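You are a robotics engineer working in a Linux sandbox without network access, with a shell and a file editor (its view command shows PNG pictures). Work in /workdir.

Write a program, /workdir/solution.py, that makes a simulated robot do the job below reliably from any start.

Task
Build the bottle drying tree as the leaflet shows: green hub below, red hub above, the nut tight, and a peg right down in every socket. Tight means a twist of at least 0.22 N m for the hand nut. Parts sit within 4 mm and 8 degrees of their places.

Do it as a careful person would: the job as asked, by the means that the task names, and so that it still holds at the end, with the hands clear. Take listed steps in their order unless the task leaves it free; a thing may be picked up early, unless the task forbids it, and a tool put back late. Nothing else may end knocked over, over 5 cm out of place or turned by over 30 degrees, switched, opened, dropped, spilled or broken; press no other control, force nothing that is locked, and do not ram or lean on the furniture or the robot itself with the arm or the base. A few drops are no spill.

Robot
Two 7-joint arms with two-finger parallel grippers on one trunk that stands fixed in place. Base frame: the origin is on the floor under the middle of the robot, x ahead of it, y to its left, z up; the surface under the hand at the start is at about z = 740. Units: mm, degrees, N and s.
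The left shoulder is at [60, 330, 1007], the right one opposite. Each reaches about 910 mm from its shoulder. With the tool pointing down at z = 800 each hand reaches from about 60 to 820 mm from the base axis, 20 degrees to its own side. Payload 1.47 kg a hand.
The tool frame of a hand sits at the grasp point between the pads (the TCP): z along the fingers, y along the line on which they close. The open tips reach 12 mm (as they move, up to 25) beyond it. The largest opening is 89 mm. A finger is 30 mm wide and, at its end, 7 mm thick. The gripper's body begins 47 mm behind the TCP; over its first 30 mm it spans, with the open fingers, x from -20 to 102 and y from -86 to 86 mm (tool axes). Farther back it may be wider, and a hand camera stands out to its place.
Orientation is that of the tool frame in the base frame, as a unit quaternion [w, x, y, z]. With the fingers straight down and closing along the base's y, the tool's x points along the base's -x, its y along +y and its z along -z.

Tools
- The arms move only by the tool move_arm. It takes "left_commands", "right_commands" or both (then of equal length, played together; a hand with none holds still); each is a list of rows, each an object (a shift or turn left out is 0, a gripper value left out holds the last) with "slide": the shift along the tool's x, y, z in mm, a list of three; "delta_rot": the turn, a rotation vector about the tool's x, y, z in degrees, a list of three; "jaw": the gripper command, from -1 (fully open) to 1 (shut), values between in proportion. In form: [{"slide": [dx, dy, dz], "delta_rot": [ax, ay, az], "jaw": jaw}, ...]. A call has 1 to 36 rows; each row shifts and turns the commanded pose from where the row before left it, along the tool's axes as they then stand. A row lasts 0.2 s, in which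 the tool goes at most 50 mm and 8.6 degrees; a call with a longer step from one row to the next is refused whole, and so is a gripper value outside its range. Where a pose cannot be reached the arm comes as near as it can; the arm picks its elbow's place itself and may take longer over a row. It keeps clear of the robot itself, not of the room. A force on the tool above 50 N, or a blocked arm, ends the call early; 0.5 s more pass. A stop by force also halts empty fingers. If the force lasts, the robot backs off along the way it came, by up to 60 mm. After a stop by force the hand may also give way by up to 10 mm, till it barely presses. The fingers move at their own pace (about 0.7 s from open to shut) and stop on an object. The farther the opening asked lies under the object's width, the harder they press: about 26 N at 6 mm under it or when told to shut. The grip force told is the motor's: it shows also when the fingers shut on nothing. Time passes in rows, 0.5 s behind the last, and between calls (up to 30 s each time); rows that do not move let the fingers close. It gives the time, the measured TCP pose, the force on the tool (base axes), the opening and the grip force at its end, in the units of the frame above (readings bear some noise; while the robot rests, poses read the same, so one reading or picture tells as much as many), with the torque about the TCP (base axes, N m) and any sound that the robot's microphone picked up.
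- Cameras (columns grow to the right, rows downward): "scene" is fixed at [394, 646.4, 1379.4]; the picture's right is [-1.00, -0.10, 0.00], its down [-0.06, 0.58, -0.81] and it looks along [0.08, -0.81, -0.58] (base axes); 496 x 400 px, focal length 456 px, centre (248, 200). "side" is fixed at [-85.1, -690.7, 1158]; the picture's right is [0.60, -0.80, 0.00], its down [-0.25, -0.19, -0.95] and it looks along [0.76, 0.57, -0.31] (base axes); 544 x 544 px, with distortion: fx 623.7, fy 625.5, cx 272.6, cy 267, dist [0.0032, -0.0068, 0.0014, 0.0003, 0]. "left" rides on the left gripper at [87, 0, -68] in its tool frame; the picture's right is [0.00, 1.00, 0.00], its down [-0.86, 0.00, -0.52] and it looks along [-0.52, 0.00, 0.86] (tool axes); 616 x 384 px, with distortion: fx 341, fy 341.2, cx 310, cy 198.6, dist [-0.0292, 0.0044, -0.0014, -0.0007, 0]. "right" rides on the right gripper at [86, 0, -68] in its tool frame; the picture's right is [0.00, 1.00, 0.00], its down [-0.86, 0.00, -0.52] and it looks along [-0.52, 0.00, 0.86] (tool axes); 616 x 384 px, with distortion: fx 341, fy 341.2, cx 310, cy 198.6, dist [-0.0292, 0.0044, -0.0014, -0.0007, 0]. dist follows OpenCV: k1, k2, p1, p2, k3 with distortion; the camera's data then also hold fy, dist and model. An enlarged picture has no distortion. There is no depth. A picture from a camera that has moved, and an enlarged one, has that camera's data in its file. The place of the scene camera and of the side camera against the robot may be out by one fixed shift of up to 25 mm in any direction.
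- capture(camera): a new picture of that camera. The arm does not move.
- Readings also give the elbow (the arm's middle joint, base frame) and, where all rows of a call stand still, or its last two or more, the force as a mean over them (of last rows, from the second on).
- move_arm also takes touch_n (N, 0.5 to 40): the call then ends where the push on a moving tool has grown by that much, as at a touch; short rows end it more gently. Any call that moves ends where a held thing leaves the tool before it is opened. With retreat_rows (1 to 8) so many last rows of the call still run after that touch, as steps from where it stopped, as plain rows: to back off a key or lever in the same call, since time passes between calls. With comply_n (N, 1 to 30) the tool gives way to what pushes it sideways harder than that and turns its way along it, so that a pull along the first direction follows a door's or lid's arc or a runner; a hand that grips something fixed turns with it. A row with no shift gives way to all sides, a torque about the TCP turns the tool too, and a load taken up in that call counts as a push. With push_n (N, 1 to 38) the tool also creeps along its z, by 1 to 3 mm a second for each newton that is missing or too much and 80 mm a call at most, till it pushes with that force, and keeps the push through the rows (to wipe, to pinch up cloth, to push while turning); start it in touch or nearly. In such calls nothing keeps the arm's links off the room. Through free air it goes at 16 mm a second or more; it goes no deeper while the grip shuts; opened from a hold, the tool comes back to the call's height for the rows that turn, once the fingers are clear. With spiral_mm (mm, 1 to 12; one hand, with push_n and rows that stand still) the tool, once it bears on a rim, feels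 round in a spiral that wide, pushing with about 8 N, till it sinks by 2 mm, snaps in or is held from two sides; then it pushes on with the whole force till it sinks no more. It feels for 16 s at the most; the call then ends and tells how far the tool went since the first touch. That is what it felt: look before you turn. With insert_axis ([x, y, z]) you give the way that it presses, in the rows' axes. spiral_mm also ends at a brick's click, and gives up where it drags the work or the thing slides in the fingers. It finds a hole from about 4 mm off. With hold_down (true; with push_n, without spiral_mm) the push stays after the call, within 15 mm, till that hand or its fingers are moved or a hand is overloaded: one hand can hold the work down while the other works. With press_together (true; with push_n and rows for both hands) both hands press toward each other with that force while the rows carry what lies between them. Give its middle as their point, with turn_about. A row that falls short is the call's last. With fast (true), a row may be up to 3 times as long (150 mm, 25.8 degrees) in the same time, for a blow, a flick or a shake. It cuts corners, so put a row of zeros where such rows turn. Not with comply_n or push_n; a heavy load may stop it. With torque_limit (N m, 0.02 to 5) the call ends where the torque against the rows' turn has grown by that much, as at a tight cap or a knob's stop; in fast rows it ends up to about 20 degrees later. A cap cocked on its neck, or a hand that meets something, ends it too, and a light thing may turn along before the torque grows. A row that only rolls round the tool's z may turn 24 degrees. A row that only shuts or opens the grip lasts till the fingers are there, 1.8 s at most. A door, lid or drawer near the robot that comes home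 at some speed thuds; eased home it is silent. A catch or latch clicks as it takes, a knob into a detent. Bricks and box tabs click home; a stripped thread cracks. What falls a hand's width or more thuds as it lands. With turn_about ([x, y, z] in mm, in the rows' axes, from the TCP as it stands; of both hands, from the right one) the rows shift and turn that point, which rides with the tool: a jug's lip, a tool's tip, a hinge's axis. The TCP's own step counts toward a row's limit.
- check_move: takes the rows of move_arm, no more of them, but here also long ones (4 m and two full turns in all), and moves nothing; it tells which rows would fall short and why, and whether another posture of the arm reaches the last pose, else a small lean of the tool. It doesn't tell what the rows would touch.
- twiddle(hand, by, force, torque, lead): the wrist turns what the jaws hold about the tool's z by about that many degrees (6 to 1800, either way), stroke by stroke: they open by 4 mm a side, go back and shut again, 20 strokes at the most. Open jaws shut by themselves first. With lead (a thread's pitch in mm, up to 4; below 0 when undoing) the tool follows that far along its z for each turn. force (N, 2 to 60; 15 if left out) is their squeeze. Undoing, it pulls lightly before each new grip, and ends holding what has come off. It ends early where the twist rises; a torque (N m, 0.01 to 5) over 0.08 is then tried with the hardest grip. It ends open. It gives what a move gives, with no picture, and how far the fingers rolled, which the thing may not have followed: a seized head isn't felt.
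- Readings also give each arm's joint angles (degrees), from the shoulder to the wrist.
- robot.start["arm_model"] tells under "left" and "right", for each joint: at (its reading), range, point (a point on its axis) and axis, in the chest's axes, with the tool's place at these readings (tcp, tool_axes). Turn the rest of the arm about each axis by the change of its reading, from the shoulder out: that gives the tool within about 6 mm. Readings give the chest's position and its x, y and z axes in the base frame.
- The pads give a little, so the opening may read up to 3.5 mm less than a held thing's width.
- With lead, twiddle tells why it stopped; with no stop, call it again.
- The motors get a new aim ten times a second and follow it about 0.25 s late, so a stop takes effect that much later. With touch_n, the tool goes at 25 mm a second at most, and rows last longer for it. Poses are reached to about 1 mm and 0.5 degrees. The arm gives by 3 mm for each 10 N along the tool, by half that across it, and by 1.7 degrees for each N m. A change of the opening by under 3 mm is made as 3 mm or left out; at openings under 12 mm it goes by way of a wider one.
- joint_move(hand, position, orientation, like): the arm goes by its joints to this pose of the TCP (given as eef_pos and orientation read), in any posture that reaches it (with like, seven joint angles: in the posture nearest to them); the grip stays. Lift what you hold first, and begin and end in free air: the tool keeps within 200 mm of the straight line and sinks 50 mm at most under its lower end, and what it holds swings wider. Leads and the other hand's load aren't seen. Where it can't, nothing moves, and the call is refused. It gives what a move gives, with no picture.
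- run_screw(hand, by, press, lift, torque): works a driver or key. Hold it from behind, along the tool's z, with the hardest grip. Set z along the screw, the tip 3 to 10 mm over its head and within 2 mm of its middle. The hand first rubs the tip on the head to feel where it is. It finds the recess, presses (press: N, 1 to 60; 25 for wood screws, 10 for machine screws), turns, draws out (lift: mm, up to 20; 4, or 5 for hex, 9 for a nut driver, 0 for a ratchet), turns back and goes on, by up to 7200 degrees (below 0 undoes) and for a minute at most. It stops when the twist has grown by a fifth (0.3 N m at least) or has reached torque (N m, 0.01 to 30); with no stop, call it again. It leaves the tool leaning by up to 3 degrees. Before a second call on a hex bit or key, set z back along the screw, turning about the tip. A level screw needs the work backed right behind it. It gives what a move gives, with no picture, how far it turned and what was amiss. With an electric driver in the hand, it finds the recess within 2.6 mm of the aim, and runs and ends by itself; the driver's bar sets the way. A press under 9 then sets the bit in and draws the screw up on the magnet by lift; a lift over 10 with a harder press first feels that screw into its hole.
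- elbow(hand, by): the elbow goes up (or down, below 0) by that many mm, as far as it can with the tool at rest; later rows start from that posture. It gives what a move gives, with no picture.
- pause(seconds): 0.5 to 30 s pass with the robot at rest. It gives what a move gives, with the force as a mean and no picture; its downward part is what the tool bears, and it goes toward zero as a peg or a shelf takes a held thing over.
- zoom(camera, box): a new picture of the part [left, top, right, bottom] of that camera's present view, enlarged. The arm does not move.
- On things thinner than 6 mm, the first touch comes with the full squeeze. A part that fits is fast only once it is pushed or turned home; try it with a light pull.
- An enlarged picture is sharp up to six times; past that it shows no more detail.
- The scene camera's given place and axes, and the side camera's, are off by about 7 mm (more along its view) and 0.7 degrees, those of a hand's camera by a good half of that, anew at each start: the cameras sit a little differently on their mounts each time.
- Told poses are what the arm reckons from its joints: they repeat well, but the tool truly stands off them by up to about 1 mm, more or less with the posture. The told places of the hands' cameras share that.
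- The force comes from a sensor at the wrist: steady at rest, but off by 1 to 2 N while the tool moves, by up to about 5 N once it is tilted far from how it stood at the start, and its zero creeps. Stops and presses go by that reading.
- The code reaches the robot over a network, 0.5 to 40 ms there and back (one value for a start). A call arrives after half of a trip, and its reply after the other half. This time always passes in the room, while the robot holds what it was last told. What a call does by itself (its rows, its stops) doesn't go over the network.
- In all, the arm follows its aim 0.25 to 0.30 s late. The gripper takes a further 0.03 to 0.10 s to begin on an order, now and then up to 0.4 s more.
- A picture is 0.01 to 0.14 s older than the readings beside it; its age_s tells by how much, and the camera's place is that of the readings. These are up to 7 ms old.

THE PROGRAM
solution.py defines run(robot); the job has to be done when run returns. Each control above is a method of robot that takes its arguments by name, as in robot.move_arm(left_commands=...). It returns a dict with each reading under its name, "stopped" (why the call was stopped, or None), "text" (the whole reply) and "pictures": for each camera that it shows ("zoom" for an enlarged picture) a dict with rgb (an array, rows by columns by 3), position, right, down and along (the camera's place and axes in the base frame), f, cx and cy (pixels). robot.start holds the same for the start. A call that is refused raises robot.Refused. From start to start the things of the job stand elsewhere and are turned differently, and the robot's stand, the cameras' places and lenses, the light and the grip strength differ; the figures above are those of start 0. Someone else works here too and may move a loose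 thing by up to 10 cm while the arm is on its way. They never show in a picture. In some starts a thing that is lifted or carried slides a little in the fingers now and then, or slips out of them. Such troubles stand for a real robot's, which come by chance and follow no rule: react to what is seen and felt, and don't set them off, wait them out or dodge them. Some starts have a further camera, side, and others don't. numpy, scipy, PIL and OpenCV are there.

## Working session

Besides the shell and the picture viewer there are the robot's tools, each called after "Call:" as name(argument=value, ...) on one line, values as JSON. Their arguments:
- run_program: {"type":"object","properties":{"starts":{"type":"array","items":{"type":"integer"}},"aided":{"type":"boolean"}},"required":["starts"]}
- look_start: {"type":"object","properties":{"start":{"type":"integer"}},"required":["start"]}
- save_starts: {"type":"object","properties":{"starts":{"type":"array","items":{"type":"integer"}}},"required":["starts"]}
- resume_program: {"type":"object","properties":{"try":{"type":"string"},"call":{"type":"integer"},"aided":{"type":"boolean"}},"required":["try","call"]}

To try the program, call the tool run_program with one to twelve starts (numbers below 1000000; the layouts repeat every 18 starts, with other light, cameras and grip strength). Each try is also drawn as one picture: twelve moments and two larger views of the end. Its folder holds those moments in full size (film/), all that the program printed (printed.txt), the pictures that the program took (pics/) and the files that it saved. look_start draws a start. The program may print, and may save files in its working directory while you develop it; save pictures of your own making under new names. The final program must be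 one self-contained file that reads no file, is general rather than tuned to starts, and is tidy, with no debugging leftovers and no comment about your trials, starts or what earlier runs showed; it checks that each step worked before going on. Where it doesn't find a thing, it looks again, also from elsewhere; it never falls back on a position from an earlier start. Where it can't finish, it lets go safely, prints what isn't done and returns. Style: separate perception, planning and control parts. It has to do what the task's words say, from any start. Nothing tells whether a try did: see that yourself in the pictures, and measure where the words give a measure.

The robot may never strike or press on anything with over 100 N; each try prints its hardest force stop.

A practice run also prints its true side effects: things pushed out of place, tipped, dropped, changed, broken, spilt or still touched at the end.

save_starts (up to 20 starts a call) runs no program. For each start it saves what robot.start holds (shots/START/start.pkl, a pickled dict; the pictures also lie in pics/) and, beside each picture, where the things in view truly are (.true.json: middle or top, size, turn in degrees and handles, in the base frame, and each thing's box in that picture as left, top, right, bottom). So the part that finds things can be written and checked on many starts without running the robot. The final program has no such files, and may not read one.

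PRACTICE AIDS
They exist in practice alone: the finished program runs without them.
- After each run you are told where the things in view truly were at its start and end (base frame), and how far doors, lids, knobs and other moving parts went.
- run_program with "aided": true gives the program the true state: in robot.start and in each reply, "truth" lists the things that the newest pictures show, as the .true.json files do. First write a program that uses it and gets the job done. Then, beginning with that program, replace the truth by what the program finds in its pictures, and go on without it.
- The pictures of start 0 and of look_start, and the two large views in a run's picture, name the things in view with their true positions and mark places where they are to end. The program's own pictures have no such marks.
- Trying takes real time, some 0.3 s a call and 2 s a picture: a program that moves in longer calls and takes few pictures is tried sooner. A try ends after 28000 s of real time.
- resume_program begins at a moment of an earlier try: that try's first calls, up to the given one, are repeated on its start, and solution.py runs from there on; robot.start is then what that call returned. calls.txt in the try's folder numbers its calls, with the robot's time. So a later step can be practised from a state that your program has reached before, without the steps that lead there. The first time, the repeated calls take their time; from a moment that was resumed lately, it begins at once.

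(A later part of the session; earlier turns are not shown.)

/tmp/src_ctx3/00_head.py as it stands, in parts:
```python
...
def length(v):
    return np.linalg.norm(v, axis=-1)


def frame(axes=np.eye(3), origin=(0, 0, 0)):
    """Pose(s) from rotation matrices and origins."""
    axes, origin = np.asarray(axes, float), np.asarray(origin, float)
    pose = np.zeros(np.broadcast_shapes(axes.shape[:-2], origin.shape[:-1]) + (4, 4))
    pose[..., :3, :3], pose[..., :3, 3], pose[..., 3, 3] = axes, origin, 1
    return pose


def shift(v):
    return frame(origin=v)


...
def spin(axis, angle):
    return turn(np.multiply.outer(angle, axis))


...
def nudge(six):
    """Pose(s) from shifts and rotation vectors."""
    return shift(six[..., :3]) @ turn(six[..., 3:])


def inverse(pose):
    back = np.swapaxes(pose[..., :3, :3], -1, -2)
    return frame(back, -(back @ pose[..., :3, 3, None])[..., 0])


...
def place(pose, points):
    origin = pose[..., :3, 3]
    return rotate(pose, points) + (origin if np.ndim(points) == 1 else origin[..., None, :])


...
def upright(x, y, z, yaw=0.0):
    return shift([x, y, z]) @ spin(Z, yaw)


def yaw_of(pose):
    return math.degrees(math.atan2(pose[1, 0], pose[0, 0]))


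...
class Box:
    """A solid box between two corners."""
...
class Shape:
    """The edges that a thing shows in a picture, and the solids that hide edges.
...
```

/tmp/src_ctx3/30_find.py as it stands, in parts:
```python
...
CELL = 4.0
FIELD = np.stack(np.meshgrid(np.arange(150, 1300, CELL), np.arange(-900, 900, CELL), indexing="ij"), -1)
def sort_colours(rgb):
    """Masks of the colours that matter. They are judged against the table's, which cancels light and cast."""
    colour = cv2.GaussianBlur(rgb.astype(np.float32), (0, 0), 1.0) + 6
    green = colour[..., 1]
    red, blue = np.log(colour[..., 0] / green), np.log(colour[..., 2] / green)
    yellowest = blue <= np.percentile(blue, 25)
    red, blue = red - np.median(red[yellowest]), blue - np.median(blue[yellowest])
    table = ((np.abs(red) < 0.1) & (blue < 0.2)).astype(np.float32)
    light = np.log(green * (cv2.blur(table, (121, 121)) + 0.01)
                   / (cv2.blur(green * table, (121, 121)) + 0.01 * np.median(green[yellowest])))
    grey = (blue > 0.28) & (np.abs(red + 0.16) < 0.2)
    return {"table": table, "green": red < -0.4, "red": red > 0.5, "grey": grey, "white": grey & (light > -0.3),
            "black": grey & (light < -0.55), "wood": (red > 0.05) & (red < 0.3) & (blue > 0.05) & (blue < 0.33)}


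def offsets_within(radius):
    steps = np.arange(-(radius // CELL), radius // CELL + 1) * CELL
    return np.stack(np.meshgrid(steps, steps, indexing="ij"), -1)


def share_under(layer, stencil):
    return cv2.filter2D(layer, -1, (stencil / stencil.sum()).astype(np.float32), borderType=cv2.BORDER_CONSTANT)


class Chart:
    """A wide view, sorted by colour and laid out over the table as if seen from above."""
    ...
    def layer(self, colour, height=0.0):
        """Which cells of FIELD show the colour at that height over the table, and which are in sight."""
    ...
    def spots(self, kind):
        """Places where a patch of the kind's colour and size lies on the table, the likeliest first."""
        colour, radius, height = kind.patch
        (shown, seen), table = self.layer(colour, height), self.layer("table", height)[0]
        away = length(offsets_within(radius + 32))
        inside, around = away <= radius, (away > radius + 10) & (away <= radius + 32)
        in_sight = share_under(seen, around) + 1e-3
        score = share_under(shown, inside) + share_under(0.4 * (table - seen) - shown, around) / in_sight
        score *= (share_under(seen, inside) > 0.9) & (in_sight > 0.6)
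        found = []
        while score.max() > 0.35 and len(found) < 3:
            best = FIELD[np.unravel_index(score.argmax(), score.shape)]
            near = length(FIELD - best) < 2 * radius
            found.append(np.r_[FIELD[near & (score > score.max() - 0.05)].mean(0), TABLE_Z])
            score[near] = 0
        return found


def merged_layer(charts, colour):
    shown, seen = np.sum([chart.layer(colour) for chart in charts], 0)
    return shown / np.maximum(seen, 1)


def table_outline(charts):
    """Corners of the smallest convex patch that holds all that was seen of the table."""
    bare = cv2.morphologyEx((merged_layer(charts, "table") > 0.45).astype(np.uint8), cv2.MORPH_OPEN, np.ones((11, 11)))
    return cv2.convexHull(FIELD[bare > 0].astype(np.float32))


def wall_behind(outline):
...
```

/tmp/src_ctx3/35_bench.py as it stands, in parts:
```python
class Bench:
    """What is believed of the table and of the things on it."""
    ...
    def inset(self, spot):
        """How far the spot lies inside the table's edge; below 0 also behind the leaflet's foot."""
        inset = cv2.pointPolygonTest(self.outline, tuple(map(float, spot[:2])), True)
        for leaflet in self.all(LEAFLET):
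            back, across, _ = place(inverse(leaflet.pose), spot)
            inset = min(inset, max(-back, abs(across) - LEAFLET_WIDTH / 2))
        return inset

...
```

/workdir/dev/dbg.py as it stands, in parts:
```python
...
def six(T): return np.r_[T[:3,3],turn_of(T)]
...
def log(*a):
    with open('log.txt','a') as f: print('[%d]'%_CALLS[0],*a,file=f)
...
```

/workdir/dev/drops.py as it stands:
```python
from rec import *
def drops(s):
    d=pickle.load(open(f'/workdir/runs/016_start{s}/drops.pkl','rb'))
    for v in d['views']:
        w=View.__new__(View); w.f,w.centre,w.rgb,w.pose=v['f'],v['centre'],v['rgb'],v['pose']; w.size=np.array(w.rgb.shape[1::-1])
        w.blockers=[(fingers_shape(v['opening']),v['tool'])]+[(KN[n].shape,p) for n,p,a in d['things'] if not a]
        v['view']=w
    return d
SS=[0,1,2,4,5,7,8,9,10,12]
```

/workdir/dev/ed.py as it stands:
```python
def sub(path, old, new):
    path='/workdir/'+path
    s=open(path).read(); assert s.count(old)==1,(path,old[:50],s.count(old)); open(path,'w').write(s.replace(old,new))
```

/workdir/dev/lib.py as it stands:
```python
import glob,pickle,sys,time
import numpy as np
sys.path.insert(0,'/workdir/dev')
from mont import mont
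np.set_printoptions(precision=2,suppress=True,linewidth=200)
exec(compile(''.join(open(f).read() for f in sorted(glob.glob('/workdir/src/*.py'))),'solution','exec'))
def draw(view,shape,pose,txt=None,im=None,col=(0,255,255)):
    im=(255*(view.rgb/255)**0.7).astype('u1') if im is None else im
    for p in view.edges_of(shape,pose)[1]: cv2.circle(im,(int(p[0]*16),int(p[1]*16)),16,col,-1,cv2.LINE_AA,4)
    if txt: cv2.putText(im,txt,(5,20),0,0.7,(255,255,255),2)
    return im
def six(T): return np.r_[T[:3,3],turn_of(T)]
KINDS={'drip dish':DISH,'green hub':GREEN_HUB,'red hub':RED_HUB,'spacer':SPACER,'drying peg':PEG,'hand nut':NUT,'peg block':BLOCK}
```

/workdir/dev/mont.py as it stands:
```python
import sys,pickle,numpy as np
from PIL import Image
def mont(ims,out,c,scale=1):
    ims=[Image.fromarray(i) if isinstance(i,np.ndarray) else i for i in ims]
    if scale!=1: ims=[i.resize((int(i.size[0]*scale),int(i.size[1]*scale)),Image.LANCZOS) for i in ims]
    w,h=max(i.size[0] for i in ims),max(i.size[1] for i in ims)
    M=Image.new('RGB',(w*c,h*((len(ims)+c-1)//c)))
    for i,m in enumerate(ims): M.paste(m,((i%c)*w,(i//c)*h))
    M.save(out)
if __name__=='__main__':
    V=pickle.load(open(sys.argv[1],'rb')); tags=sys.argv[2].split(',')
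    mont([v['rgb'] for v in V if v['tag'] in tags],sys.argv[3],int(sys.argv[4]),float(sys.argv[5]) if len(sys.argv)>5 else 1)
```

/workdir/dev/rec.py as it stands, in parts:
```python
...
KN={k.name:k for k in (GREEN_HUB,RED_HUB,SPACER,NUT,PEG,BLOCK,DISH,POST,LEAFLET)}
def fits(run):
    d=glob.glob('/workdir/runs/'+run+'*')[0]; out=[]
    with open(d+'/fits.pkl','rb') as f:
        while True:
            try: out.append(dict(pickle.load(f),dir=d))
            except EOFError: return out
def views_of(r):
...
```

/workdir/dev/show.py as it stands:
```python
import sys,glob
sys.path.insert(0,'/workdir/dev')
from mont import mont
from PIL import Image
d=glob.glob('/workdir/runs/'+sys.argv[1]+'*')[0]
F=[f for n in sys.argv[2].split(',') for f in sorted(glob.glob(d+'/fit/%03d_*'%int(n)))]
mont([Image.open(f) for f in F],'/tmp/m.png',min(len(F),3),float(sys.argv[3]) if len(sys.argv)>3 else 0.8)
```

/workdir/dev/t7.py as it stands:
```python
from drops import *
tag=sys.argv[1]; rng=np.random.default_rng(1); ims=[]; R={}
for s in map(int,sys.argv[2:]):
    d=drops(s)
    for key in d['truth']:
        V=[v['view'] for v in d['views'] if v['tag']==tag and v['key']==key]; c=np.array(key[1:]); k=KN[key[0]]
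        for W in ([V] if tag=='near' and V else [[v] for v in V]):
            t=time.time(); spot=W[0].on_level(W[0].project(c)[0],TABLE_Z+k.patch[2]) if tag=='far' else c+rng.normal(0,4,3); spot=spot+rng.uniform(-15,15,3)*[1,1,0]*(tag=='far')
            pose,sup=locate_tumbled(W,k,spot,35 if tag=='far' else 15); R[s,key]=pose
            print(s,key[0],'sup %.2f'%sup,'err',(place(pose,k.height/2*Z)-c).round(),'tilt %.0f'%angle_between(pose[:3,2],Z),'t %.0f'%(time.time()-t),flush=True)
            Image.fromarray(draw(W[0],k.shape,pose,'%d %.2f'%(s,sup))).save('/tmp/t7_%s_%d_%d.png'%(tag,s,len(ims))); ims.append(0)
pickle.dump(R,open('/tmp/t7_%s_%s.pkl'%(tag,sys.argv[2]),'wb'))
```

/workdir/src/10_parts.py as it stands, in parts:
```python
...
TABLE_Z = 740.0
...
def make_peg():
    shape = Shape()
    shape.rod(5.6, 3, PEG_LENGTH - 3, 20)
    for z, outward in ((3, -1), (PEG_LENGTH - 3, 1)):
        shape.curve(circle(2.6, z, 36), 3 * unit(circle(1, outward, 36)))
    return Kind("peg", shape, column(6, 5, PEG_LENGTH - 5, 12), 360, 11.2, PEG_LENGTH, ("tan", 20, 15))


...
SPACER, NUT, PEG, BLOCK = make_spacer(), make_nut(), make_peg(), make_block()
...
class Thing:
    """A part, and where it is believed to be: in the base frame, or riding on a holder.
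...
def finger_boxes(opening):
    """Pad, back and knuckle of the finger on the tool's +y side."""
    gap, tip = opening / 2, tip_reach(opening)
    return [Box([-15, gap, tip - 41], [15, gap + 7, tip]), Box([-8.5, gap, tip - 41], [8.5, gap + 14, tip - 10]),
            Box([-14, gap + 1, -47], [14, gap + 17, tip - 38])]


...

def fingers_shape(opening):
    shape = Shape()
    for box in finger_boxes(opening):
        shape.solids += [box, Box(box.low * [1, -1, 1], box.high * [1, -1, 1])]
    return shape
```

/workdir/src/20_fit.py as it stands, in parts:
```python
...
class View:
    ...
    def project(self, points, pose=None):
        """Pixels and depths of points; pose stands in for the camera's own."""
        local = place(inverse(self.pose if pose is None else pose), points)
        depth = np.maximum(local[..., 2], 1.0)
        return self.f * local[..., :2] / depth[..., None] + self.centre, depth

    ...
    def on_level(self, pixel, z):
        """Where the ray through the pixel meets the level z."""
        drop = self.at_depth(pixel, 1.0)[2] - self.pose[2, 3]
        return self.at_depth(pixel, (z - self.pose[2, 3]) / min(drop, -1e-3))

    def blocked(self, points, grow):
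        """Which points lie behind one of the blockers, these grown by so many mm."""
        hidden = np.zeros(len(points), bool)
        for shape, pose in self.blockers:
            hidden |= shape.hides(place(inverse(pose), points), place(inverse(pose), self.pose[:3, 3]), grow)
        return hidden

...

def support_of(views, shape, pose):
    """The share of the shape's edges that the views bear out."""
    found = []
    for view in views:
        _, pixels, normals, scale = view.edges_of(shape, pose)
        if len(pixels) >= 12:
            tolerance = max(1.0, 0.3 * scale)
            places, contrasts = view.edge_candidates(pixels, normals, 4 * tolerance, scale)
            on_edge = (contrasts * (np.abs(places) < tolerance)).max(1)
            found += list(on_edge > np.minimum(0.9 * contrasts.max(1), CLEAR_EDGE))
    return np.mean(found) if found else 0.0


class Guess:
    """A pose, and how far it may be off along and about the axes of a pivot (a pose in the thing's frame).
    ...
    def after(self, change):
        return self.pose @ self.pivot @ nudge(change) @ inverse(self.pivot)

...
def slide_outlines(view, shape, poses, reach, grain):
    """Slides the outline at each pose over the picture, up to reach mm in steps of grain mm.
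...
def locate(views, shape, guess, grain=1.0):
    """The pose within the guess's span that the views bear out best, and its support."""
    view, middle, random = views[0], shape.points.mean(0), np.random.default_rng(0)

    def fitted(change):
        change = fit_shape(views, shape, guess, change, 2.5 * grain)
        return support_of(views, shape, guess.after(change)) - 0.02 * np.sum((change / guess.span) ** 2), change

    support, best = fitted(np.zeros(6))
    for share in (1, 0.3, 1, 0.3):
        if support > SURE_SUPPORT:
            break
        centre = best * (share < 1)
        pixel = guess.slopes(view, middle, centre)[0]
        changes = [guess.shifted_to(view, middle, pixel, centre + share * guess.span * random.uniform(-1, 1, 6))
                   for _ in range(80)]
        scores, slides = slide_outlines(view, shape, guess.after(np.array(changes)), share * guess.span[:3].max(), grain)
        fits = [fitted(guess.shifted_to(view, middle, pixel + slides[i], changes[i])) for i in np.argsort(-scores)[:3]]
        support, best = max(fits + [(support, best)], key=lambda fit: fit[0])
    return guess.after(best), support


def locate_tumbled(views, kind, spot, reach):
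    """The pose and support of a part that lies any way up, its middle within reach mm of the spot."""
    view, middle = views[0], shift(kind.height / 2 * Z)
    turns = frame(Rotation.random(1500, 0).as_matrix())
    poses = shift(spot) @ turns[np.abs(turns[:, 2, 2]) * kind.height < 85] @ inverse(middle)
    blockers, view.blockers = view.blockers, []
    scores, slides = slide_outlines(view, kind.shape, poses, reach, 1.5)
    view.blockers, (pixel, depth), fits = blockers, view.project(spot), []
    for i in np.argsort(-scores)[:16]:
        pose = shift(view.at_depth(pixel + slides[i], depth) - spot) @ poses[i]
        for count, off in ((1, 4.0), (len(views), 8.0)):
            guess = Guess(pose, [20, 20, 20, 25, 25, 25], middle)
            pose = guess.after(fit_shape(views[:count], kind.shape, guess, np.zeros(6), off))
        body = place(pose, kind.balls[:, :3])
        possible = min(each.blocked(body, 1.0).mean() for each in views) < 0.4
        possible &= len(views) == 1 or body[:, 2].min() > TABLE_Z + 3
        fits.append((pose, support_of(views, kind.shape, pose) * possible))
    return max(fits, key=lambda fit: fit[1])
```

```bash
cd /workdir/dev && python - <<'EOF'
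from ed import sub
P='src/20_fit.py'
sub(P,"""    def blocked(self, points, grow):""","""    def bring_out_wood(self):
        \"\"\"Trades brightness for hue, in which a peg differs from the table and from its own shadow.\"\"\"
        colour = self.rgb.astype(np.float32) + 15
        hue = np.log(colour) @ np.float32([1, -1.35, 0.35])
        self.rgb = np.dstack([0.3 * colour + 80, np.minimum(300 * (hue - np.median(hue)), 90)])

    def blocked(self, points, grow):""")
sub('dev/t7.py',"        for W in","        if k is PEG: [v.bring_out_wood() for v in V]\n        for W in")
sub('dev/lib.py',"(view.rgb/255)**0.7","(view.rgb/255 if view.rgb.shape[2]==3 else np.clip((view.rgb[...,:3]-80)/100+view.rgb[...,3:]/100*[1,0,0],0,1))**0.7")
sub('dev/t7.py',"k=KN[key[0]]\n","k=KN[key[0]]\n        if os.environ.get('K',key[0])!=key[0]: continue\n")
EOF
export OMP_NUM_THREADS=1 K=peg; python t7.py near 0 1 2 4 5 > /tmp/a.txt & python t7.py near 7 8 9 10 12 > /tmp/b.txt; wait; cat /tmp/a.txt /tmp/b.txt | grep peg | cut -d't' -f1-3 | paste - - 
cat > t9.py <<'EOF'
from rec import *
for run in sys.argv[1:]:
    nominal=None; row=''
    for r in fits(run):
        if r['name']!='peg': continue
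        if r['span'][1]!=12:
            if row: print(row)
            nominal=None; row=''; continue
        if nominal is None: nominal=inverse(r['tool'])@r['guess']; pv=r['pivot']; h=inverse(nominal); row='%s %3d t%3.0f'%(run[-2:],r['n'],np.degrees(np.arctan2(h[2,0],-h[2,2]))); c=0
        c+=1
        if c>2: continue
        for tint in (0,1):
            V=views_of(r)
            if tint: V[0].bring_out_wood()
            g=r['tool']@nominal
            pose,sup=locate(V,PEG.shape,Guess(g,[1.5,2,2,1.5,1.5,.1],pv))
            row+=' |%.2f %4.1f %4.1f'%(sup,*(inverse(pv[:3,:3].T@np.eye(3,4).reshape(3,4) is None or g@pv)@pose)[1:3,3]+[0,pv[2,3]])
    if row: print(row)
EOF
python t9.py 015_start20 015_start22 > /tmp/a.txt & python t9.py 015_start24 015_start25 > /tmp/b.txt; wait; cat /tmp/a.txt /tmp/b.txt
```

```text
0 peg sup 0.82 err [-0. -1. -0.] tilt 90 	0 peg sup 0.85 err [-1. -1.  0.] tilt 73 
1 peg sup 0.80 err [-1.  0.  1.] tilt 98 	2 peg sup 0.86 err [ 0. -0. -0.] tilt 90 
2 peg sup 0.81 err [ 0. -0.  0.] tilt 89 	4 peg sup 0.91 err [-0.  1.  1.] tilt 104 
4 peg sup 0.85 err [-0.  1. -1.] tilt 90 	5 peg sup 0.76 err [ 0. -0.  0.] tilt 109 
5 peg sup 0.86 err [ 0. -1. -0.] tilt 90 	7 peg sup 0.74 err [-0.  0. -0.] tilt 93 
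7 peg sup 0.93 err [-0.  1. -1.] tilt 90 	8 peg sup 0.76 err [ 1. -2.  0.] tilt 72 
8 peg sup 0.79 err [ 0. -0. -0.] tilt 90 	9 peg sup 0.77 err [-0.  0. -0.] tilt 90 
9 peg sup 0.81 err [ 0. -0.  0.] tilt 89 	10 peg sup 0.82 err [-1. -0.  1.] tilt 90 
10 peg sup 0.83 err [-0. -0.  1.] tilt 109 	12 peg sup 0.62 err [1. 0. 0.] tilt 89 
20  68 t 30 |0.86  0.1 -0.3 |0.76  0.2 -0.3 |0.86 -0.2 -0.0 |0.77  0.4  0.1
20  76 t-15 |0.86  0.8  0.3 |0.87  0.8  0.3 |0.85  1.0  0.2 |0.84  1.1  0.2
20  84 t 15 |0.76 -0.2  0.2 |0.75 -0.2  0.0 |0.83  0.2 -0.1 |0.78  1.1  0.0
20  92 t-15 |0.94 -0.2  0.3 |0.87 -0.2  0.4 |0.83 -0.4  0.2 |0.90 -0.0  0.1
20 100 t-60 |0.71 -0.2 -0.1 |0.73 -0.2 -0.2 |0.94 -0.3  0.1 |0.88 -0.3  0.0
22  68 t 30 |0.85 -0.4  0.1 |0.78 -0.3 -0.1 |0.87  0.1 -0.1 |0.76  0.2 -0.1
22  76 t 30 |0.77  0.2 -0.2 |0.79  0.2 -0.2 |0.86  0.5 -0.2 |0.76  0.6 -0.1
22  84 t 15 |0.80  0.2 -0.3 |0.77  0.2 -0.3 |0.82 -0.2 -0.1 |0.76  0.4 -0.1
22  92 t-16 |0.78  0.7  0.2 |0.82  0.5  0.1 |0.85  0.4  0.3 |0.86  0.6  0.2
22 100 t 65 |0.93 -0.8 -0.2 |0.79 -0.8 -0.2 |0.91 -0.9 -0.4 |0.82 -1.0 -0.2
22 108 t 15 |0.86  0.3 -0.0 |0.80  0.3 -0.1 |0.82  0.3 -0.2 |0.82  0.2 -0.3
22 116 t 15 |0.84 -0.0  0.2 |0.81  0.0  0.2 |0.85  0.3  0.1 |0.84  0.1 -0.0
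24  66 t-45 |0.92  0.5  0.2 |0.92  0.2  0.2 |0.86  0.8  0.0 |0.82  1.3 -0.1
24  74 t 30 |0.80  0.1 -0.1 |0.80  0.1 -0.1 |0.80 -0.2 -0.1 |0.67  0.3 -0.1
24  88 t 15 |0.86  0.2 -0.1 |0.77  0.2 -0.1 |0.87 -0.0  0.0 |0.79  0.6 -0.0
24  96 t-15 |0.93  0.3  0.2 |0.89  0.2  0.2 |0.87  0.2  0.5 |0.94  0.2  0.3
24 110 t-45 |0.82  0.0  0.4 |0.88 -0.0  0.4 |0.84 -0.0  0.1 |0.85 -0.1  0.1
24 118 t 15 |0.76 -0.6  0.1 |0.81 -0.5  0.1 |0.80 -0.7  0.1 |0.79 -0.7  0.1
24 126 t 15 |0.82  0.3 -0.2 |0.81  0.3 -0.3 |0.80 -0.3  0.1 |0.74 -0.4  0.1
24 140 t 15 |0.80 -0.7  0.4 |0.73 -0.6  0.3 |0.86 -0.5  0.4 |0.77 -0.5  0.3
25  63 t-15 |0.95 -0.9  0.2 |0.95 -0.8  0.2 |0.90 -0.4  0.7 |0.88 -0.0  0.7
25  71 t-15 |0.86 -0.1  0.3 |0.84  0.0  0.3 |0.88  0.0  0.4 |0.85  0.3  0.4
25  79 t-15 |0.79 -0.8  0.4 |0.83 -0.7  0.4 |0.88 -0.5  0.5 |0.90 -0.2  0.6
25  87 t-15 |0.91 -0.3  1.0 |0.93 -0.3  1.0 |0.95 -0.3  0.8 |0.90 -0.3  0.8
```

```bash
cd /workdir/dev && python - <<'EOF'
from ed import sub
sub('src/10_parts.py',"""def fingers_shape(opening):
    shape = Shape()
    for box in finger_boxes(opening):
        shape.solids += [box, Box(box.low * [1, -1, 1], box.high * [1, -1, 1])]
    return shape
""","""def fingers_shape(opening):
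    \"\"\"What the fingers hide from the camera; a narrow gap between them is too dark to see into.\"\"\"
    shape, boxes = Shape(), finger_boxes(opening) + (finger_boxes(0) if opening < 14 else [])
    shape.solids = [Box(box.low * [1, side, 1], box.high * [1, side, 1]) for box in boxes for side in (1, -1)]
    return shape
""")
EOF
cat > t9.py <<'EOF'
from rec import *
S=[]
for run in sys.argv[1:]:
    nominal=None
    for r in fits(run):
        if r['span'] is None or r['span'][1]!=12: nominal=None; continue
        k=KN[r['name']]
        if nominal is None: nominal=inverse(r['tool'])@r['guess']; pv=r['pivot']
        g=r['tool']@nominal; V=views_of(r)
        pose,sup=locate(V,k.shape,Guess(g,[1.5,2,2,1.5,1.5,.1 if k is PEG else 3],pv))
        if k is PEG: S.append(sup)
        if sup<0.85:
            p2,s2=locate(V,k.shape,Guess(g,r['span'],pv))
            print(run[-2:],r['n'],k.name,'%.2f %.2f'%(sup,s2),six(inverse(g@pv)@p2@pv).round(1))
print(np.percentile(S,[5,25,50]))
EOF
export OMP_NUM_THREADS=1; python t9.py 015_start2{0,2,1,3} 015_start30 > /tmp/a.txt & python t9.py 015_start2{4,5,6,7} > /tmp/b.txt; wait; cat /tmp/a.txt /tmp/b.txt
```

```text
20 55 nut 0.81 0.90 [-0.2 -0.4  0.3  2.3  0.2 -0.2]
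20 56 nut 0.77 0.87 [-0.2 -0.1  0.2  1.8  0.   0.3]
20 68 peg 0.00 0.61 [-0.2  2.1 -0.7 -2.2 -0.1  0. ]
20 69 peg 0.00 0.66 [-0.2  5.1 -1.4 -5.6 -0.1  0. ]
20 71 peg 0.00 0.47 [ -0.2  11.5  -3.  -12.7  -0.1   0. ]
20 93 peg 0.85 0.87 [-0.4 -1.5 -1.4 -0.   0.5  0. ]
20 100 peg 0.69 0.90 [ 0.3 -1.4 -0.  -2.6 -0.   0. ]
22 56 nut 0.84 0.86 [-0.1  0.1  0.2  1.4  0.2  0.4]
22 60 nut 0.85 0.86 [ 0.4  0.2  0.2  0.8 -0.2 -0.4]
22 61 nut 0.84 0.84 [ 0.5  0.   0.1  0.1 -0.  -0.7]
22 68 peg 0.00 0.49 [ 0.1  5.4 -1.8 -5.8  0.  -0. ]
22 69 peg 0.00 0.56 [ -0.2  12.   -5.  -12.3  -0.1   0. ]
22 71 peg 0.00 0.62 [  0.3  11.7  -4.6 -12.9   0.1  -0. ]
22 76 peg 0.00 0.47 [ -0.1  11.5  -1.3 -11.7  -0.    0. ]
22 77 peg 0.00 0.64 [  0.4  10.   -3.5 -10.5   0.1  -0. ]
22 79 peg 0.00 0.72 [ -0.2  13.4   0.5 -13.3  -0.1   0. ]
22 92 peg 0.80 0.82 [ 0.2 -1.1 -1.1  0.6 -0.1  0. ]
22 101 peg 0.80 1.00 [ 0.   0.5 -0.2  3.6  0.   0. ]
21 46 green hub 0.31 0.44 [ -0.3   3.6  -7.   12.3  -0.1 -19.1]
23 56 nut 0.81 0.89 [0.5 0.3 0.5 1.4 0.  0.3]
30 74 peg 0.74 0.94 [ 0.1 -1.4 -2.5 -1.6 -0.1  0. ]
30 97 peg 0.00 0.44 [  0.3  11.9  -2.5 -12.4   0.1  -0. ]
30 98 peg 0.00 0.47 [  0.4  11.7  -2.6 -12.3   0.2  -0. ]
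30 100 peg 0.00 0.36 [ -0.2  11.1  -1.4 -12.4  -0.1   0. ]
30 113 peg 0.76 0.97 [ 0.4 -1.7 -1.8 -0.9 -0.3  0. ]
30 114 peg 0.56 0.71 [ 0.1 -0.3 -1.7 -1.7 -0.2  0. ]
30 116 peg 0.64 0.67 [ 0.1 -0.7 -2.  -0.3 -0.2  0. ]
[0.   0.81 0.93]
24 74 peg 0.00 0.73 [ 0.2  5.2  0.7 -5.1  0.1 -0. ]
24 75 peg 0.00 0.38 [ 0.2  9.8 -1.4 -9.7  0.1 -0. ]
24 77 peg 0.00 0.58 [ -0.2  10.1  -0.8 -10.9  -0.1   0. ]
25 55 nut 0.81 0.87 [-0.7 -0.1  0.6  0.9  0.3  0. ]
25 56 nut 0.83 0.81 [-0.9  0.2  0.4  0.1 -0.3  0.6]
25 58 nut 0.84 0.84 [ 0.1 -0.4 -0.2 -0.3  0.1  0.3]
25 94 peg 0.81 0.84 [ 0.  -2.7 -1.8 -4.1  0.2 -0. ]
25 96 peg 0.78 0.87 [-0.1 -1.   1.2 -2.8 -0.2  0. ]
25 97 peg 0.50 0.81 [ 0.  -1.9 -0.8 -5.6  0.  -0. ]
25 106 peg 0.55 0.84 [-0.1 -0.4 -0.6 -0.6  0.2 -0. ]
25 108 peg 0.84 1.00 [ 0.2  1.5  0.6  1.5 -0.3 -0. ]
25 109 peg 0.77 0.80 [ 0.   0.9 -0.7  3.2 -0.  -0. ]
25 111 peg 0.80 0.89 [-0.  -1.6  0.5 -6.4  0.1 -0. ]
25 112 peg 0.62 0.89 [-0.  -2.1 -0.5 -6.5  0.  -0. ]
26 57 nut 0.74 0.86 [ 0.1 -0.1 -0.   1.  -0.5  0.5]
26 59 nut 0.82 0.83 [-0.1  0.6  0.4  0.7  0.1  0.2]
26 64 peg 0.00 0.44 [  0.3  12.3  -4.7 -13.3   0.1  -0. ]
26 69 peg 0.00 0.52 [ -0.2  10.4  -3.2 -11.9  -0.1   0. ]
26 70 peg 0.00 0.53 [-0.   6.6  1.4 -6.8 -0.   0. ]
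26 71 peg 0.00 0.36 [ -0.1  11.4  -3.5 -13.5  -0.1   0. ]
26 73 peg 0.00 0.46 [ -0.2  11.6  -2.8 -13.6  -0.1   0. ]
26 77 peg 0.00 0.00 [-0. -0. -0. -0.  0.  0.]
26 82 peg 0.00 0.66 [-0.   4.9 -1.3 -5.9 -0.   0. ]
26 83 peg 0.00 0.71 [-0.3  5.6 -0.3 -6.8 -0.1  0. ]
26 84 peg 0.00 0.50 [ -0.2  12.3  -1.6 -13.5  -0.1   0. ]
26 86 peg 0.00 0.77 [-0.   1.7 -0.1 -1.9 -0.   0. ]
26 90 peg 0.00 0.00 [ 0. -0.  0.  0.  0. -0.]
26 91 peg 0.00 0.48 [  0.1  12.4  -3.6 -13.2   0.   -0. ]
26 92 peg 0.00 0.45 [  0.1  12.3  -4.  -13.3   0.   -0. ]
26 93 peg 0.00 0.00 [-0. -0.  0.  0.  0. -0.]
26 95 peg 0.00 0.00 [ 0. -0.  0. -0.  0.  0.]
27 58 nut 0.43 0.90 [ 0.2  0.5  0.6  2.2 -0.4 -9.2]
27 70 peg 0.00 0.00 [-0. -0.  0.  0.  0.  0.]
27 71 peg 0.00 0.57 [ -0.3  11.4  -3.9 -12.   -0.1   0. ]
27 73 peg 0.00 0.58 [ -0.2  11.3  -1.  -12.5  -0.1   0. ]
27 102 peg 0.85 0.87 [-0.   0.5  1.7  5.2 -0.  -0. ]
[0.  0.  0.9]
```

```bash
cd /workdir/dev && python - <<'EOF'
from ed import sub
sub('src/10_parts.py',"""    \"\"\"What the fingers hide from the camera; a narrow gap between them is too dark to see into.\"\"\"
    shape, boxes = Shape(), finger_boxes(opening) + (finger_boxes(0) if opening < 14 else [])
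""","""    shape, boxes = Shape(), finger_boxes(opening)
""")
P='src/20_fit.py'
sub(P,'''def support_of(views, shape, pose):
    """The share of the shape's edges that the views bear out."""
''','''def borne_out(views, shape, pose):
    """Which of the shape's edge points the views bear out; their share is called the pose's support."""
''')
sub(P,"    return np.mean(found) if found else 0.0","    return np.array(found or [False])")
sub(P,"""        return support_of(views, shape, guess.after(change)) - 0.02 * np.sum((change / guess.span) ** 2), change
""","""        return borne_out(views, shape, guess.after(change)).mean() - 0.02 * np.sum((change / guess.span) ** 2), change
""")
sub(P,"support_of(views, kind.shape, pose) * possible","borne_out(views, kind.shape, pose).mean() * possible")
sub(P,"""        scores, slides = slide_outlines(view, shape, guess.after(np.array(changes)), share * guess.span[:3].max(), grain)
""","""        scores, slides = slide_outlines(view, shape, guess.after(np.array(changes)), share * max(guess.span[:3]), grain)
""")
sub(P,"""def locate_tumbled(""",'''def locate_held(views, kind, pose):
    """The pose and support of a part between the pads, all in the tool's frame.

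    It can slide, tip and roll there, but is taken to have stayed put unless that explains clearly less.
    """
    hold, roll = inverse(pose), 0.1 if kind is PEG else 30
    pads = upright(0, 0, place(hold, 10 * Z)[2], yaw_of(hold @ spin(Z, 90)))
    stayed, slid = (locate(views, kind.shape, Guess(pose, span, pads))
                    for span in ([1.5, 2, 2, 1.5, 1.5, roll / 5], [1.5, 12, 12, 20, 1.5, roll]))
    explained = [borne_out(views, kind.shape, fit[0]).sum() for fit in (stayed, slid)]
    return slid if explained[1] > 1.1 * explained[0] else stayed


def locate_tumbled(''')
EOF
cat > t9.py <<'EOF'
from rec import *
S=[];E=[];rng=np.random.default_rng(0)
for run in sys.argv[1:]:
    nominal=None
    for r in fits(run):
        if r['span'] is None or r['span'][1]!=12: nominal=None; continue
        k=KN[r['name']]
        if nominal is None: nominal=inverse(r['tool'])@r['guess']; pv=r['pivot']; V=[]
        v=views_of(r)[0]; v.pose=inverse(r['tool'])@v.pose; v.blockers=[(v.blockers[0][0],np.eye(4))]; V.append(v)
        if len(V)!=2: continue
        pose,sup=locate_held(V[::-1],k,nominal); d=six(inverse(nominal@pv)@pose@pv); S.append(sup)
        if length(pose[:3,3]-nominal[:3,3])>1.3 or sup<.75: print(run[-2:],r['n'],k.name,'%.2f'%sup,d.round(1))
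        if k is PEG:
            off=rng.uniform(-1,1,6)*[0,5,6,8,0,0]; p2,s2=locate_held(V[::-1],k,nominal@pv@nudge(off)@inverse(pv)); e=(inverse(pose)@p2)[:3,3]
            E.append((length(e[:2]).round(1),e[2].round(1)))
print(np.percentile(S,[5,25,50])); print(np.array(sorted(E)).T)
EOF
export OMP_NUM_THREADS=1; python t9.py 015_start2{0,2,1,3} 015_start30 > /tmp/a.txt & python t9.py 015_start2{4,5,6,7} > /tmp/b.txt; wait; cat /tmp/a.txt /tmp/b.txt
```

```text
20 69 peg 0.73 [-0.4  0.2 -0.1 -0.2  0.2  0. ]
20 85 peg 0.73 [ 0.4  0.1  0.1 -0.  -0.1 -0. ]
20 93 peg 0.67 [-0.2 -0.3  0.3  0.   0.2 -0. ]
20 101 peg 0.72 [-0.1 -0.1 -0.  -0.  -0.   0. ]
20 112 peg 0.93 [-0.2 -1.8  1.3  1.6 -0.2 -0. ]
22 32 green hub 0.65 [-0.2 -0.3 -0.1  0.2  0.3  0.1]
22 77 peg 0.73 [-0.2  0.3 -0.2  0.   0.1 -0. ]
21 46 green hub 0.60 [-0.  -0.2 -0.3 -0.1  0.  -0. ]
30 42 spacer 0.74 [ 0.1 -0.  -0.  -0.1 -0.  -0. ]
30 74 peg 0.86 [ 0.1 -0.4 -2.5 -1.  -0.1  0. ]
30 106 peg 0.70 [ 0.6 -0.2  0.3  0.2 -0.1  0. ]
30 114 peg 0.82 [ 0.5 -5.5 -1.   1.7 -0.2 -0. ]
[0.68 0.79 0.85]
[[ 0.   0.   0.1  0.1  0.1  0.2  0.2  0.2  0.2  0.3  0.3  0.4  0.4  0.5  0.5  0.5  0.6  0.9  1.3  1.4  1.5  1.8  4.3  4.7  5.8]
 [-0.3  0.5 -0.1  0.1  0.1 -0.6 -0.6  0.5  0.7 -0.7  2.5 -0.8 -0.7 -5.2 -4.6 -1.1 -1.   4.1  4.4  0.8 -0.6 -2.6 -4.1  1.2  3.4]]
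24 67 peg 0.66 [-0.3  0.3  0.1  0.2  0.1  0. ]
24 75 peg 0.82 [-0.3  1.2  2.4 -0.6  0.1 -0. ]
24 111 peg 0.71 [ 0.2  0.1  0.2 -0.   0.1  0. ]
25 32 green hub 0.72 [ 0.3  0.1 -0.1 -0.3  0.2  0. ]
25 40 spacer 0.67 [-0.  -0.1 -0.4  0.1  0.1  0.3]
25 97 peg 0.87 [-0.  -2.  -1.2 -5.7  0.1 -0. ]
25 107 peg 0.68 [ 0.2  1.9 -3.   0.6 -0.2 -0. ]
25 112 peg 0.71 [ 0.2 -0.2 -0.  -0.1 -0.   0. ]
27 58 nut 0.70 [ 0.5  0.1 -0.4 -0.2 -0.1 -0.2]
27 71 peg 0.87 [ 0.4  1.4  2.2 -0.7  0.3 -0. ]
[0.68 0.8  0.84]
[[ 0.   0.   0.1  0.1  0.2  0.2  0.3  0.4  0.4  0.5  0.6  0.6  0.6  0.8  1.1  1.5  1.6  1.6  1.8  2.6  4.1  6.1  7.   7.8]
 [ 0.1  0.4 -0.2 -0.2 -1.3  0.4  1.1 -0.9 -0.8 -1.8 -2.3 -0.9  3.9  5.2  0.7 -1.9  2.4  5.7  1.2 -2.8  0.9  3.5 -2.7  0.8]]
```

```bash
cd /workdir && for x in 22:31 22:32 22:34 25:31 25:32 25:39 25:40 30:41 30:42 27:57 27:58 30:73 30:74 30:76 30:113 30:114 30:116; do grep -h " fit ${x#*:} " runs/015_start${x%:*}/log.txt | tr -s ' ' | sed "s/at .*op//; s/^/${x%:*} /"; done
```

```text
22 [134] fit 31 green hub sup 0.97  31.8 d [-0.28 -0.04 -0.23 -0.32 -0.03 -0.04]
22 [139] fit 32 green hub sup 0.96  31.8 d [-0.1 -0.09 0.6 -0.08 0.08 -0.07]
22 [148] fit 34 green hub sup 0.95  31.8 d [ 0.55 0.05 -0.03 -0.09 -0.09 -0. ]
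25 [127] fit 31 green hub sup 0.97  32.0 d [ 0.09 0.2 0.14 -0.61 0.03 -0.15]
25 [132] fit 32 green hub sup 0.97  32.0 d [ 0.32 -0.33 -0.48 -0.04 -0.01 -0.09]
25 [193] fit 39 spacer sup 1.00  30.0 d [-0.22 -0.08 0.12 0.26 0.11 0.09]
25 [198] fit 40 spacer sup 0.98  30.0 d [ 0.28 -0.02 -0.56 -0.18 -0. 0.01]
30 [192] fit 41 spacer sup 0.92  30.0 d [-0. 0.54 0.38 -0.59 -0.06 0.13]
30 [197] fit 42 spacer sup 0.94  30.0 d [ 0.25 -0.33 -0.53 0.73 0.03 0.09]
27 [336] fit 57 nut sup 0.91  37.2 d [ 0.5 0.09 0.11 1.43 -0.21 -0.24]
27 [341] fit 58 nut sup 0.91  36.0 d [-0.19 0.41 0.58 1.04 -0.18 -8.81]
30 [434] fit 73 peg sup 0.82  11.2 d [ 0.12 -1.56 -0.35 1.1 -0.09 -0. ]
30 [440] fit 74 peg sup 0.82  11.2 d [-0.04 -1.43 -2.22 -1.33 -0.07 0. ]
30 [449] fit 76 peg sup 0.80  11.2 d [-0.24 -0.15 0.36 -0.01 -0.1 0. ]
30 [719] fit 113 peg sup 0.85  11.2 d [ 0.54 -3.07 -0.62 0.79 -0.2 -0. ]
30 [723] fit 114 peg sup 0.67  11.2 d [-0.39 1.77 0.67 -0.85 0.05 -0. ]
30 [732] fit 116 peg sup 0.66  11.2 d [ 0.11 0.44 0.1 0.16 -0.1 -0. ]
```

```bash
cd /workdir/dev && python - <<'EOF'
from rec import *
for run,ns in (('015_start22',(28,29,30,31,32,34)),('015_start25',(31,32,34,39,40,42))):
    F=fits(run)
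    for n in ns:
        r=F[n-1]; print(n,six(inverse(r['tool'])@r['cams'][-1]),six(inverse(r['cams'][-1])@r['pose']@shift(30*Z)))
EOF
```

```text
28 [ 84.46  -0.08 -68.82 -24.64 -24.37  87.44] [  0.04 -37.85 184.88  -0.51 138.48 114.76]
29 [ 84.74  -0.37 -68.68 -24.64 -24.35  87.47] [ -0.65 -11.29 141.83  -0.46 138.5  114.73]
30 [ 84.8   -0.37 -68.87 -24.72 -24.29  87.43] [  -0.14    3.75  117.02   -0.2  -138.43 -114.77]
31 [ 84.89  -0.42 -68.52 -24.71 -24.28  87.43] [  -0.35    3.85  117.01   -0.11 -138.77 -114.37]
32 [ 84.46  -0.52 -68.73 -24.74 -24.36  87.38] [  -0.35    3.82  116.97   -0.08 -138.83 -114.41]
34 [ 84.66  -0.12 -68.6  -24.93 -24.36  87.42] [  -0.36    3.81  116.98    0.01 -138.86 -114.47]
31 [ 85.74  -0.32 -66.42 -24.65 -24.35  87.63] [ -0.35   6.54 115.05   0.16 139.16 113.86]
32 [ 85.82   0.29 -65.81 -24.54 -24.46  87.7 ] [ -0.33   6.53 115.01   0.23 139.24 113.83]
34 [ 85.6    0.06 -66.36 -24.47 -24.35  87.66] [ -0.31   6.54 115.03   0.31 139.25 113.84]
39 [ 82.45  -1.23 -61.31 -24.63 -24.86  87.47] [   1.63   31.27  104.34   -0.19 -141.58 -111.09]
40 [ 82.62  -1.07 -61.17 -24.51 -24.65  87.48] [   1.64   31.34  104.35   -0.14 -141.99 -110.62]
42 [ 82.36  -1.09 -61.48 -24.51 -24.76  87.41] [  1.64  31.33 104.38   0.18 141.98 110.62]
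```

```bash
cd /workdir/dev && sed -i "s/v.pose=inverse(r\['tool'\])@v.pose;/v.pose=V[0].pose if V else inverse(r['tool'])@v.pose;/" t9.py && export OMP_NUM_THREADS=1; cd /workdir/dev; python t9.py 015_start2{0,2,1,3} 015_start30 > /tmp/a.txt & python t9.py 015_start2{4,5,6,7} > /tmp/b.txt; wait; cat /tmp/a.txt /tmp/b.txt; python show.py 015_start30 72,74,114 0.9
```

```text
21 46 green hub 0.61 [ 0.  -0.2 -0.3 -0.  -0.   0. ]
30 74 peg 0.87 [ 0.1 -0.2 -2.4 -1.1 -0.1  0. ]
30 106 peg 0.91 [ 0.4 -3.7 -1.1  1.8 -0.1 -0. ]
30 114 peg 0.78 [ 0.3 -4.4 -0.6  1.2 -0.3 -0. ]
[0.78 0.84 0.88]
[[ 0.   0.   0.1  0.1  0.1  0.2  0.2  0.2  0.3  0.4  0.4  0.4  0.5  0.5  0.6  0.7  0.9  0.9  1.1  1.5  3.9  4.3  4.5  8.3  8.7]
 [-0.3  0.  -0.1  0.2  0.6 -1.9 -0.7  2.3 -0.6 -0.8 -0.7  1.4 -1.2  1.6 -1.  -5.1  1.6  2.9  4.1  0.8  3.5 -4.1  2.4 -5.8 -7. ]]
24 75 peg 0.81 [-0.   1.2  1.6 -0.5  0.2 -0. ]
25 97 peg 0.84 [-0.2 -2.4 -0.6 -0.3 -0.2  0. ]
25 107 peg 0.84 [ 0.   2.3 -0.1  1.  -0.2 -0. ]
27 58 nut 0.69 [ 0.6  0.  -0.4 -0.2 -0.  -0.4]
[0.77 0.82 0.88]
[[ 0.   0.1  0.2  0.2  0.3  0.3  0.4  0.5  0.5  0.5  0.5  0.6  0.6  1.2  1.2  1.3  1.5  1.6  1.9  2.6  2.9  4.6  5.9  8.4]
 [ 0.  -1.   0.1  0.7  0.7  3.2  1.5 -1.7 -0.8 -0.8 -0.8 -1.   3.9 -1.7  5.3  0.8 -1.9  2.4  1.4 -4.1 -3.2 -3.5  2.2 -0.2]]
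```

View /tmp/m.png

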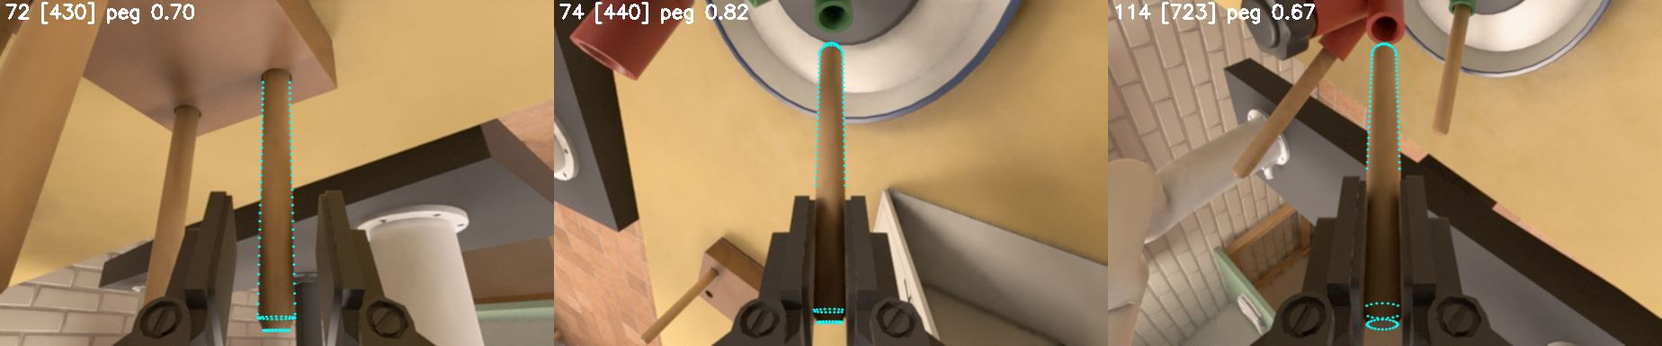

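```bash
cd /workdir/dev && export OMP_NUM_THREADS=1 && sed -i 's/^print(np.percentile(S.*/print(np.percentile(S,[0,5,25,50]),np.array(sorted(E)).T[0,-12:])/' t9.py && for n in 14 10; do sed -i "s/shape.rod(5.6, 3, PEG_LENGTH - 3, [0-9]*)/shape.rod(5.6, 3, PEG_LENGTH - 3, $n)/" ../src/10_parts.py; echo "== $n"; python t9.py 015_start2{0,2} 015_start30 > /tmp/a.txt & python t9.py 015_start2{4,5,6,7} > /tmp/b.txt; wait; cat /tmp/a.txt /tmp/b.txt; done
```

```text
== 14
22 77 peg 0.84 [-0.2  1.2  2.1 -0.5 -0.1  0. ]
30 74 peg 0.83 [ 0.1 -0.4 -2.3 -1.  -0.1  0. ]
30 114 peg 0.79 [ 0.3 -4.5 -0.6  1.3 -0.3 -0. ]
[0.77 0.78 0.83 0.87] [ 0.5  0.6  0.6  0.7  0.9  1.2  1.8  1.8  3.4  3.6  6.  14.8]
24 75 peg 0.81 [-0.   1.2  1.5 -0.5  0.2 -0. ]
25 97 peg 0.69 [-0.1 -1.4 -0.1 -0.8 -0.2  0. ]
25 112 peg 0.73 [ 0.2 -0.2  0.  -0.1 -0.   0. ]
27 58 nut 0.69 [ 0.6  0.  -0.4 -0.2 -0.  -0.4]
27 103 peg 0.87 [-0.  -0.4  0.6  1.1 -0.  -0. ]
[0.69 0.73 0.81 0.87] [0.6 0.7 0.8 1.3 1.5 1.6 2.9 3.3 4.7 5.6 6.  6. ]
== 10
22 85 peg 0.75 [-0.   0.3 -0.2 -0.   0.  -0. ]
30 74 peg 0.79 [ 0.1  0.  -2.3 -1.3 -0.1  0. ]
30 114 peg 0.79 [ 0.3 -4.2 -0.4  1.1 -0.4 -0. ]
[0.75 0.77 0.79 0.85] [ 0.4  0.5  0.7  0.7  0.9  1.3  1.4  1.7  4.7  4.8 12.3 14.1]
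24 111 peg 0.74 [ 0.2  0.1  0.4 -0.1  0.2  0. ]
25 97 peg 0.64 [ 0.1 -2.3 -4.5  2.9  0.   0. ]
25 112 peg 0.68 [ 0.1 -0.2  0.  -0.1 -0.   0. ]
27 58 nut 0.69 [ 0.6  0.  -0.4 -0.2 -0.  -0.4]
[0.64 0.69 0.79 0.84] [ 0.8  1.1  1.1  1.1  1.3  1.5  1.5  1.9  1.9  2.9  5.9 14.1]
```

```bash
cd /workdir/dev && export OMP_NUM_THREADS=1 && sed -i "s/shape.rod(5.6, 3, PEG_LENGTH - 3, [0-9]*)/shape.rod(5.6, 3, PEG_LENGTH - 3, 14)/" ../src/10_parts.py && python - <<'EOF'
from ed import sub
P='src/30_find.py'
sub(P,"""(blue > 0.05) & (blue < 0.33)}""","""(blue > 0.05) & (blue < 0.33),
            "tan": np.abs(red + 0.35 * blue - 0.13) < 0.07}""")
sub(P,"""        return found


def merged_layer""","""        return found

    def blobs(self, kind):
        \"\"\"Places close enough together to cover all that shows of the kind's colour.\"\"\"
        colour, radius, height = kind.patch
        shown, disc, found = self.layer(colour, height)[0], length(offsets_within(radius)) <= radius, []
        while (area := share_under(shown, disc) * disc.sum() * CELL ** 2).max() > 400:
            near = length(FIELD - FIELD[np.unravel_index(area.argmax(), area.shape)]) < radius + 18
            found.append(np.r_[np.average(FIELD[near], 0, shown[near]), TABLE_Z + height])
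            shown[near] = 0
        return found


def merged_layer""")
sub('src/10_parts.py','("tan", 20, 15)','("tan", 56, 12)')
EOF
python - <<'EOF'
from drops import *
for s in SS:
    d=drops(s); b=Bench(); b.outline=d['outline']; b.things=[Thing(KN[n],p) for n,p,a in d['things']]; o='%2d'%s
    C=[Chart(v['view']) for v in d['views'] if v['tag'] in('wide','lookout')]
    for key in d['truth']:
        if key[3]<700: continue
        o+=' | '+key[0][:3]
        for c in C:
            B=[x for x in c.blobs(KN[key[0]]) if b.inset(x)>-15]
            o+=' %d/%d'%(min([length(x-c.view.on_level(c.view.project(np.array(key[1:]))[0],x[2])) for x in B]+[99]),len(B))
    print(o)
EOF
python t7.py far 0 1 2 4 5 > /tmp/a.txt & python t7.py far 7 8 9 10 12 > /tmp/b.txt; wait; cat /tmp/a.txt /tmp/b.txt | python -c "
import sys,re,collections,numpy as np
D=collections.defaultdict(list)
for l in sys.stdin:
    m=re.match(r'(\d+) (.*) sup (\S+) err \[(.*)\]',l); D[m[2]].append('%s/%d'%(m[3][1:],np.linalg.norm([float(x) for x in m[4].split()])))
for k,v in D.items(): print(k,*sorted(v))"
```

```text
 0 | red 99/0 3/1 4/1 2/1 2/1 | spa 16/13 22/23 12/19 20/11 9/13 | peg 99/1 3/4 99/3 99/3 8/4 | peg 17/1 31/4 6/3 4/3 5/4
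 1 | spa 22/9 5/21 7/16 20/14 9/17 | peg 99/1 20/4 11/3 2/2 7/1 | nut 99/0 7/1 9/1 6/2 7/1
 2 | gre 14/2 99/0 4/1 1/1 6/1 | peg 1/6 99/2 99/3 6/4 8/3 | peg 21/6 99/2 21/3 13/4 10/3
 4 | spa 86/8 95/18 17/17 9/12 18/13 | peg 3/4 14/7 74/3 2/4 5/4 | peg 99/4 16/7 39/3 1/4 7/4
 5 | spa 3/11 99/22 8/19 2/12 1/18 | peg 99/1 7/6 6/3 5/5 5/5 | peg 99/1 1/6 1/3 9/5 5/5 | nut 99/0 99/0 8/3 7/3 5/1
 7 | red 99/0 22/1 1/1 5/1 2/1 | spa 3/14 14/21 3/15 1/10 1/11 | peg 99/0 99/5 34/3 47/2 38/5 | peg 99/0 3/5 0/3 5/2 9/5
 8 | peg 12/5 99/2 9/2 14/6 12/3 | peg 99/5 4/2 99/2 0/6 21/3 | nut 9/1 99/0 3/1 7/1 6/1
 9 | gre 4/2 27/1 4/1 2/1 4/1 | peg 27/4 99/5 9/4 2/4 2/2 | peg 2/4 99/5 2/4 9/4 2/2
10 | gre 3/2 5/2 1/1 3/1 3/1 | peg 99/1 0/6 99/3 99/2 6/6 | peg 99/1 2/6 3/3 7/2 6/6 | nut 99/0 9/2 7/2 7/1 6/1
12 | red 99/0 2/1 1/1 4/1 3/1 | spa 25/9 20/31 15/16 15/17 16/13 | peg 99/3 7/5 43/4 12/4 10/5
red hub .92/1 .92/1 .92/2 .92/2 .95/1 .97/1 .98/1 .98/1 .98/2
spacer .00/0 .00/1 .00/2 .73/4 .80/7 .91/1 .92/5 .93/1 .95/0 .96/0 .96/0 .96/2 .98/1 .98/3 .99/0 .99/1 .99/1
peg .00/735 .00/750 .00/775 .38/759 .45/764 .51/781 .64/23 .67/25 .67/28 .70/19 .71/8 .73/24 .74/20 .77/18 .78/14 .78/8 .79/7 .80/20 .80/44 .81/2 .81/3 .82/12 .82/24 .84/1 .84/1 .86/3 .86/5 .86/8 .87/32 .87/8 .87/9 .88/3 .88/3 .88/5 .88/5 .88/9 .89/1 .89/3 .89/7 .90/3 .90/4 .90/9 .91/1 .91/2 .91/3 .91/4 .93/6 .94/9 .97/24 .97/4 .97/5
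nut .56/44 .60/39 .60/42 .63/43 .66/47 .73/2 .81/4 .83/9 .85/1 .90/1 .91/3 .95/0
green hub .23/708 .24/734 .29/728 .87/1 .92/1 .92/1 .93/1 .94/1 .95/0 .95/1 .96/1 .96/1
```

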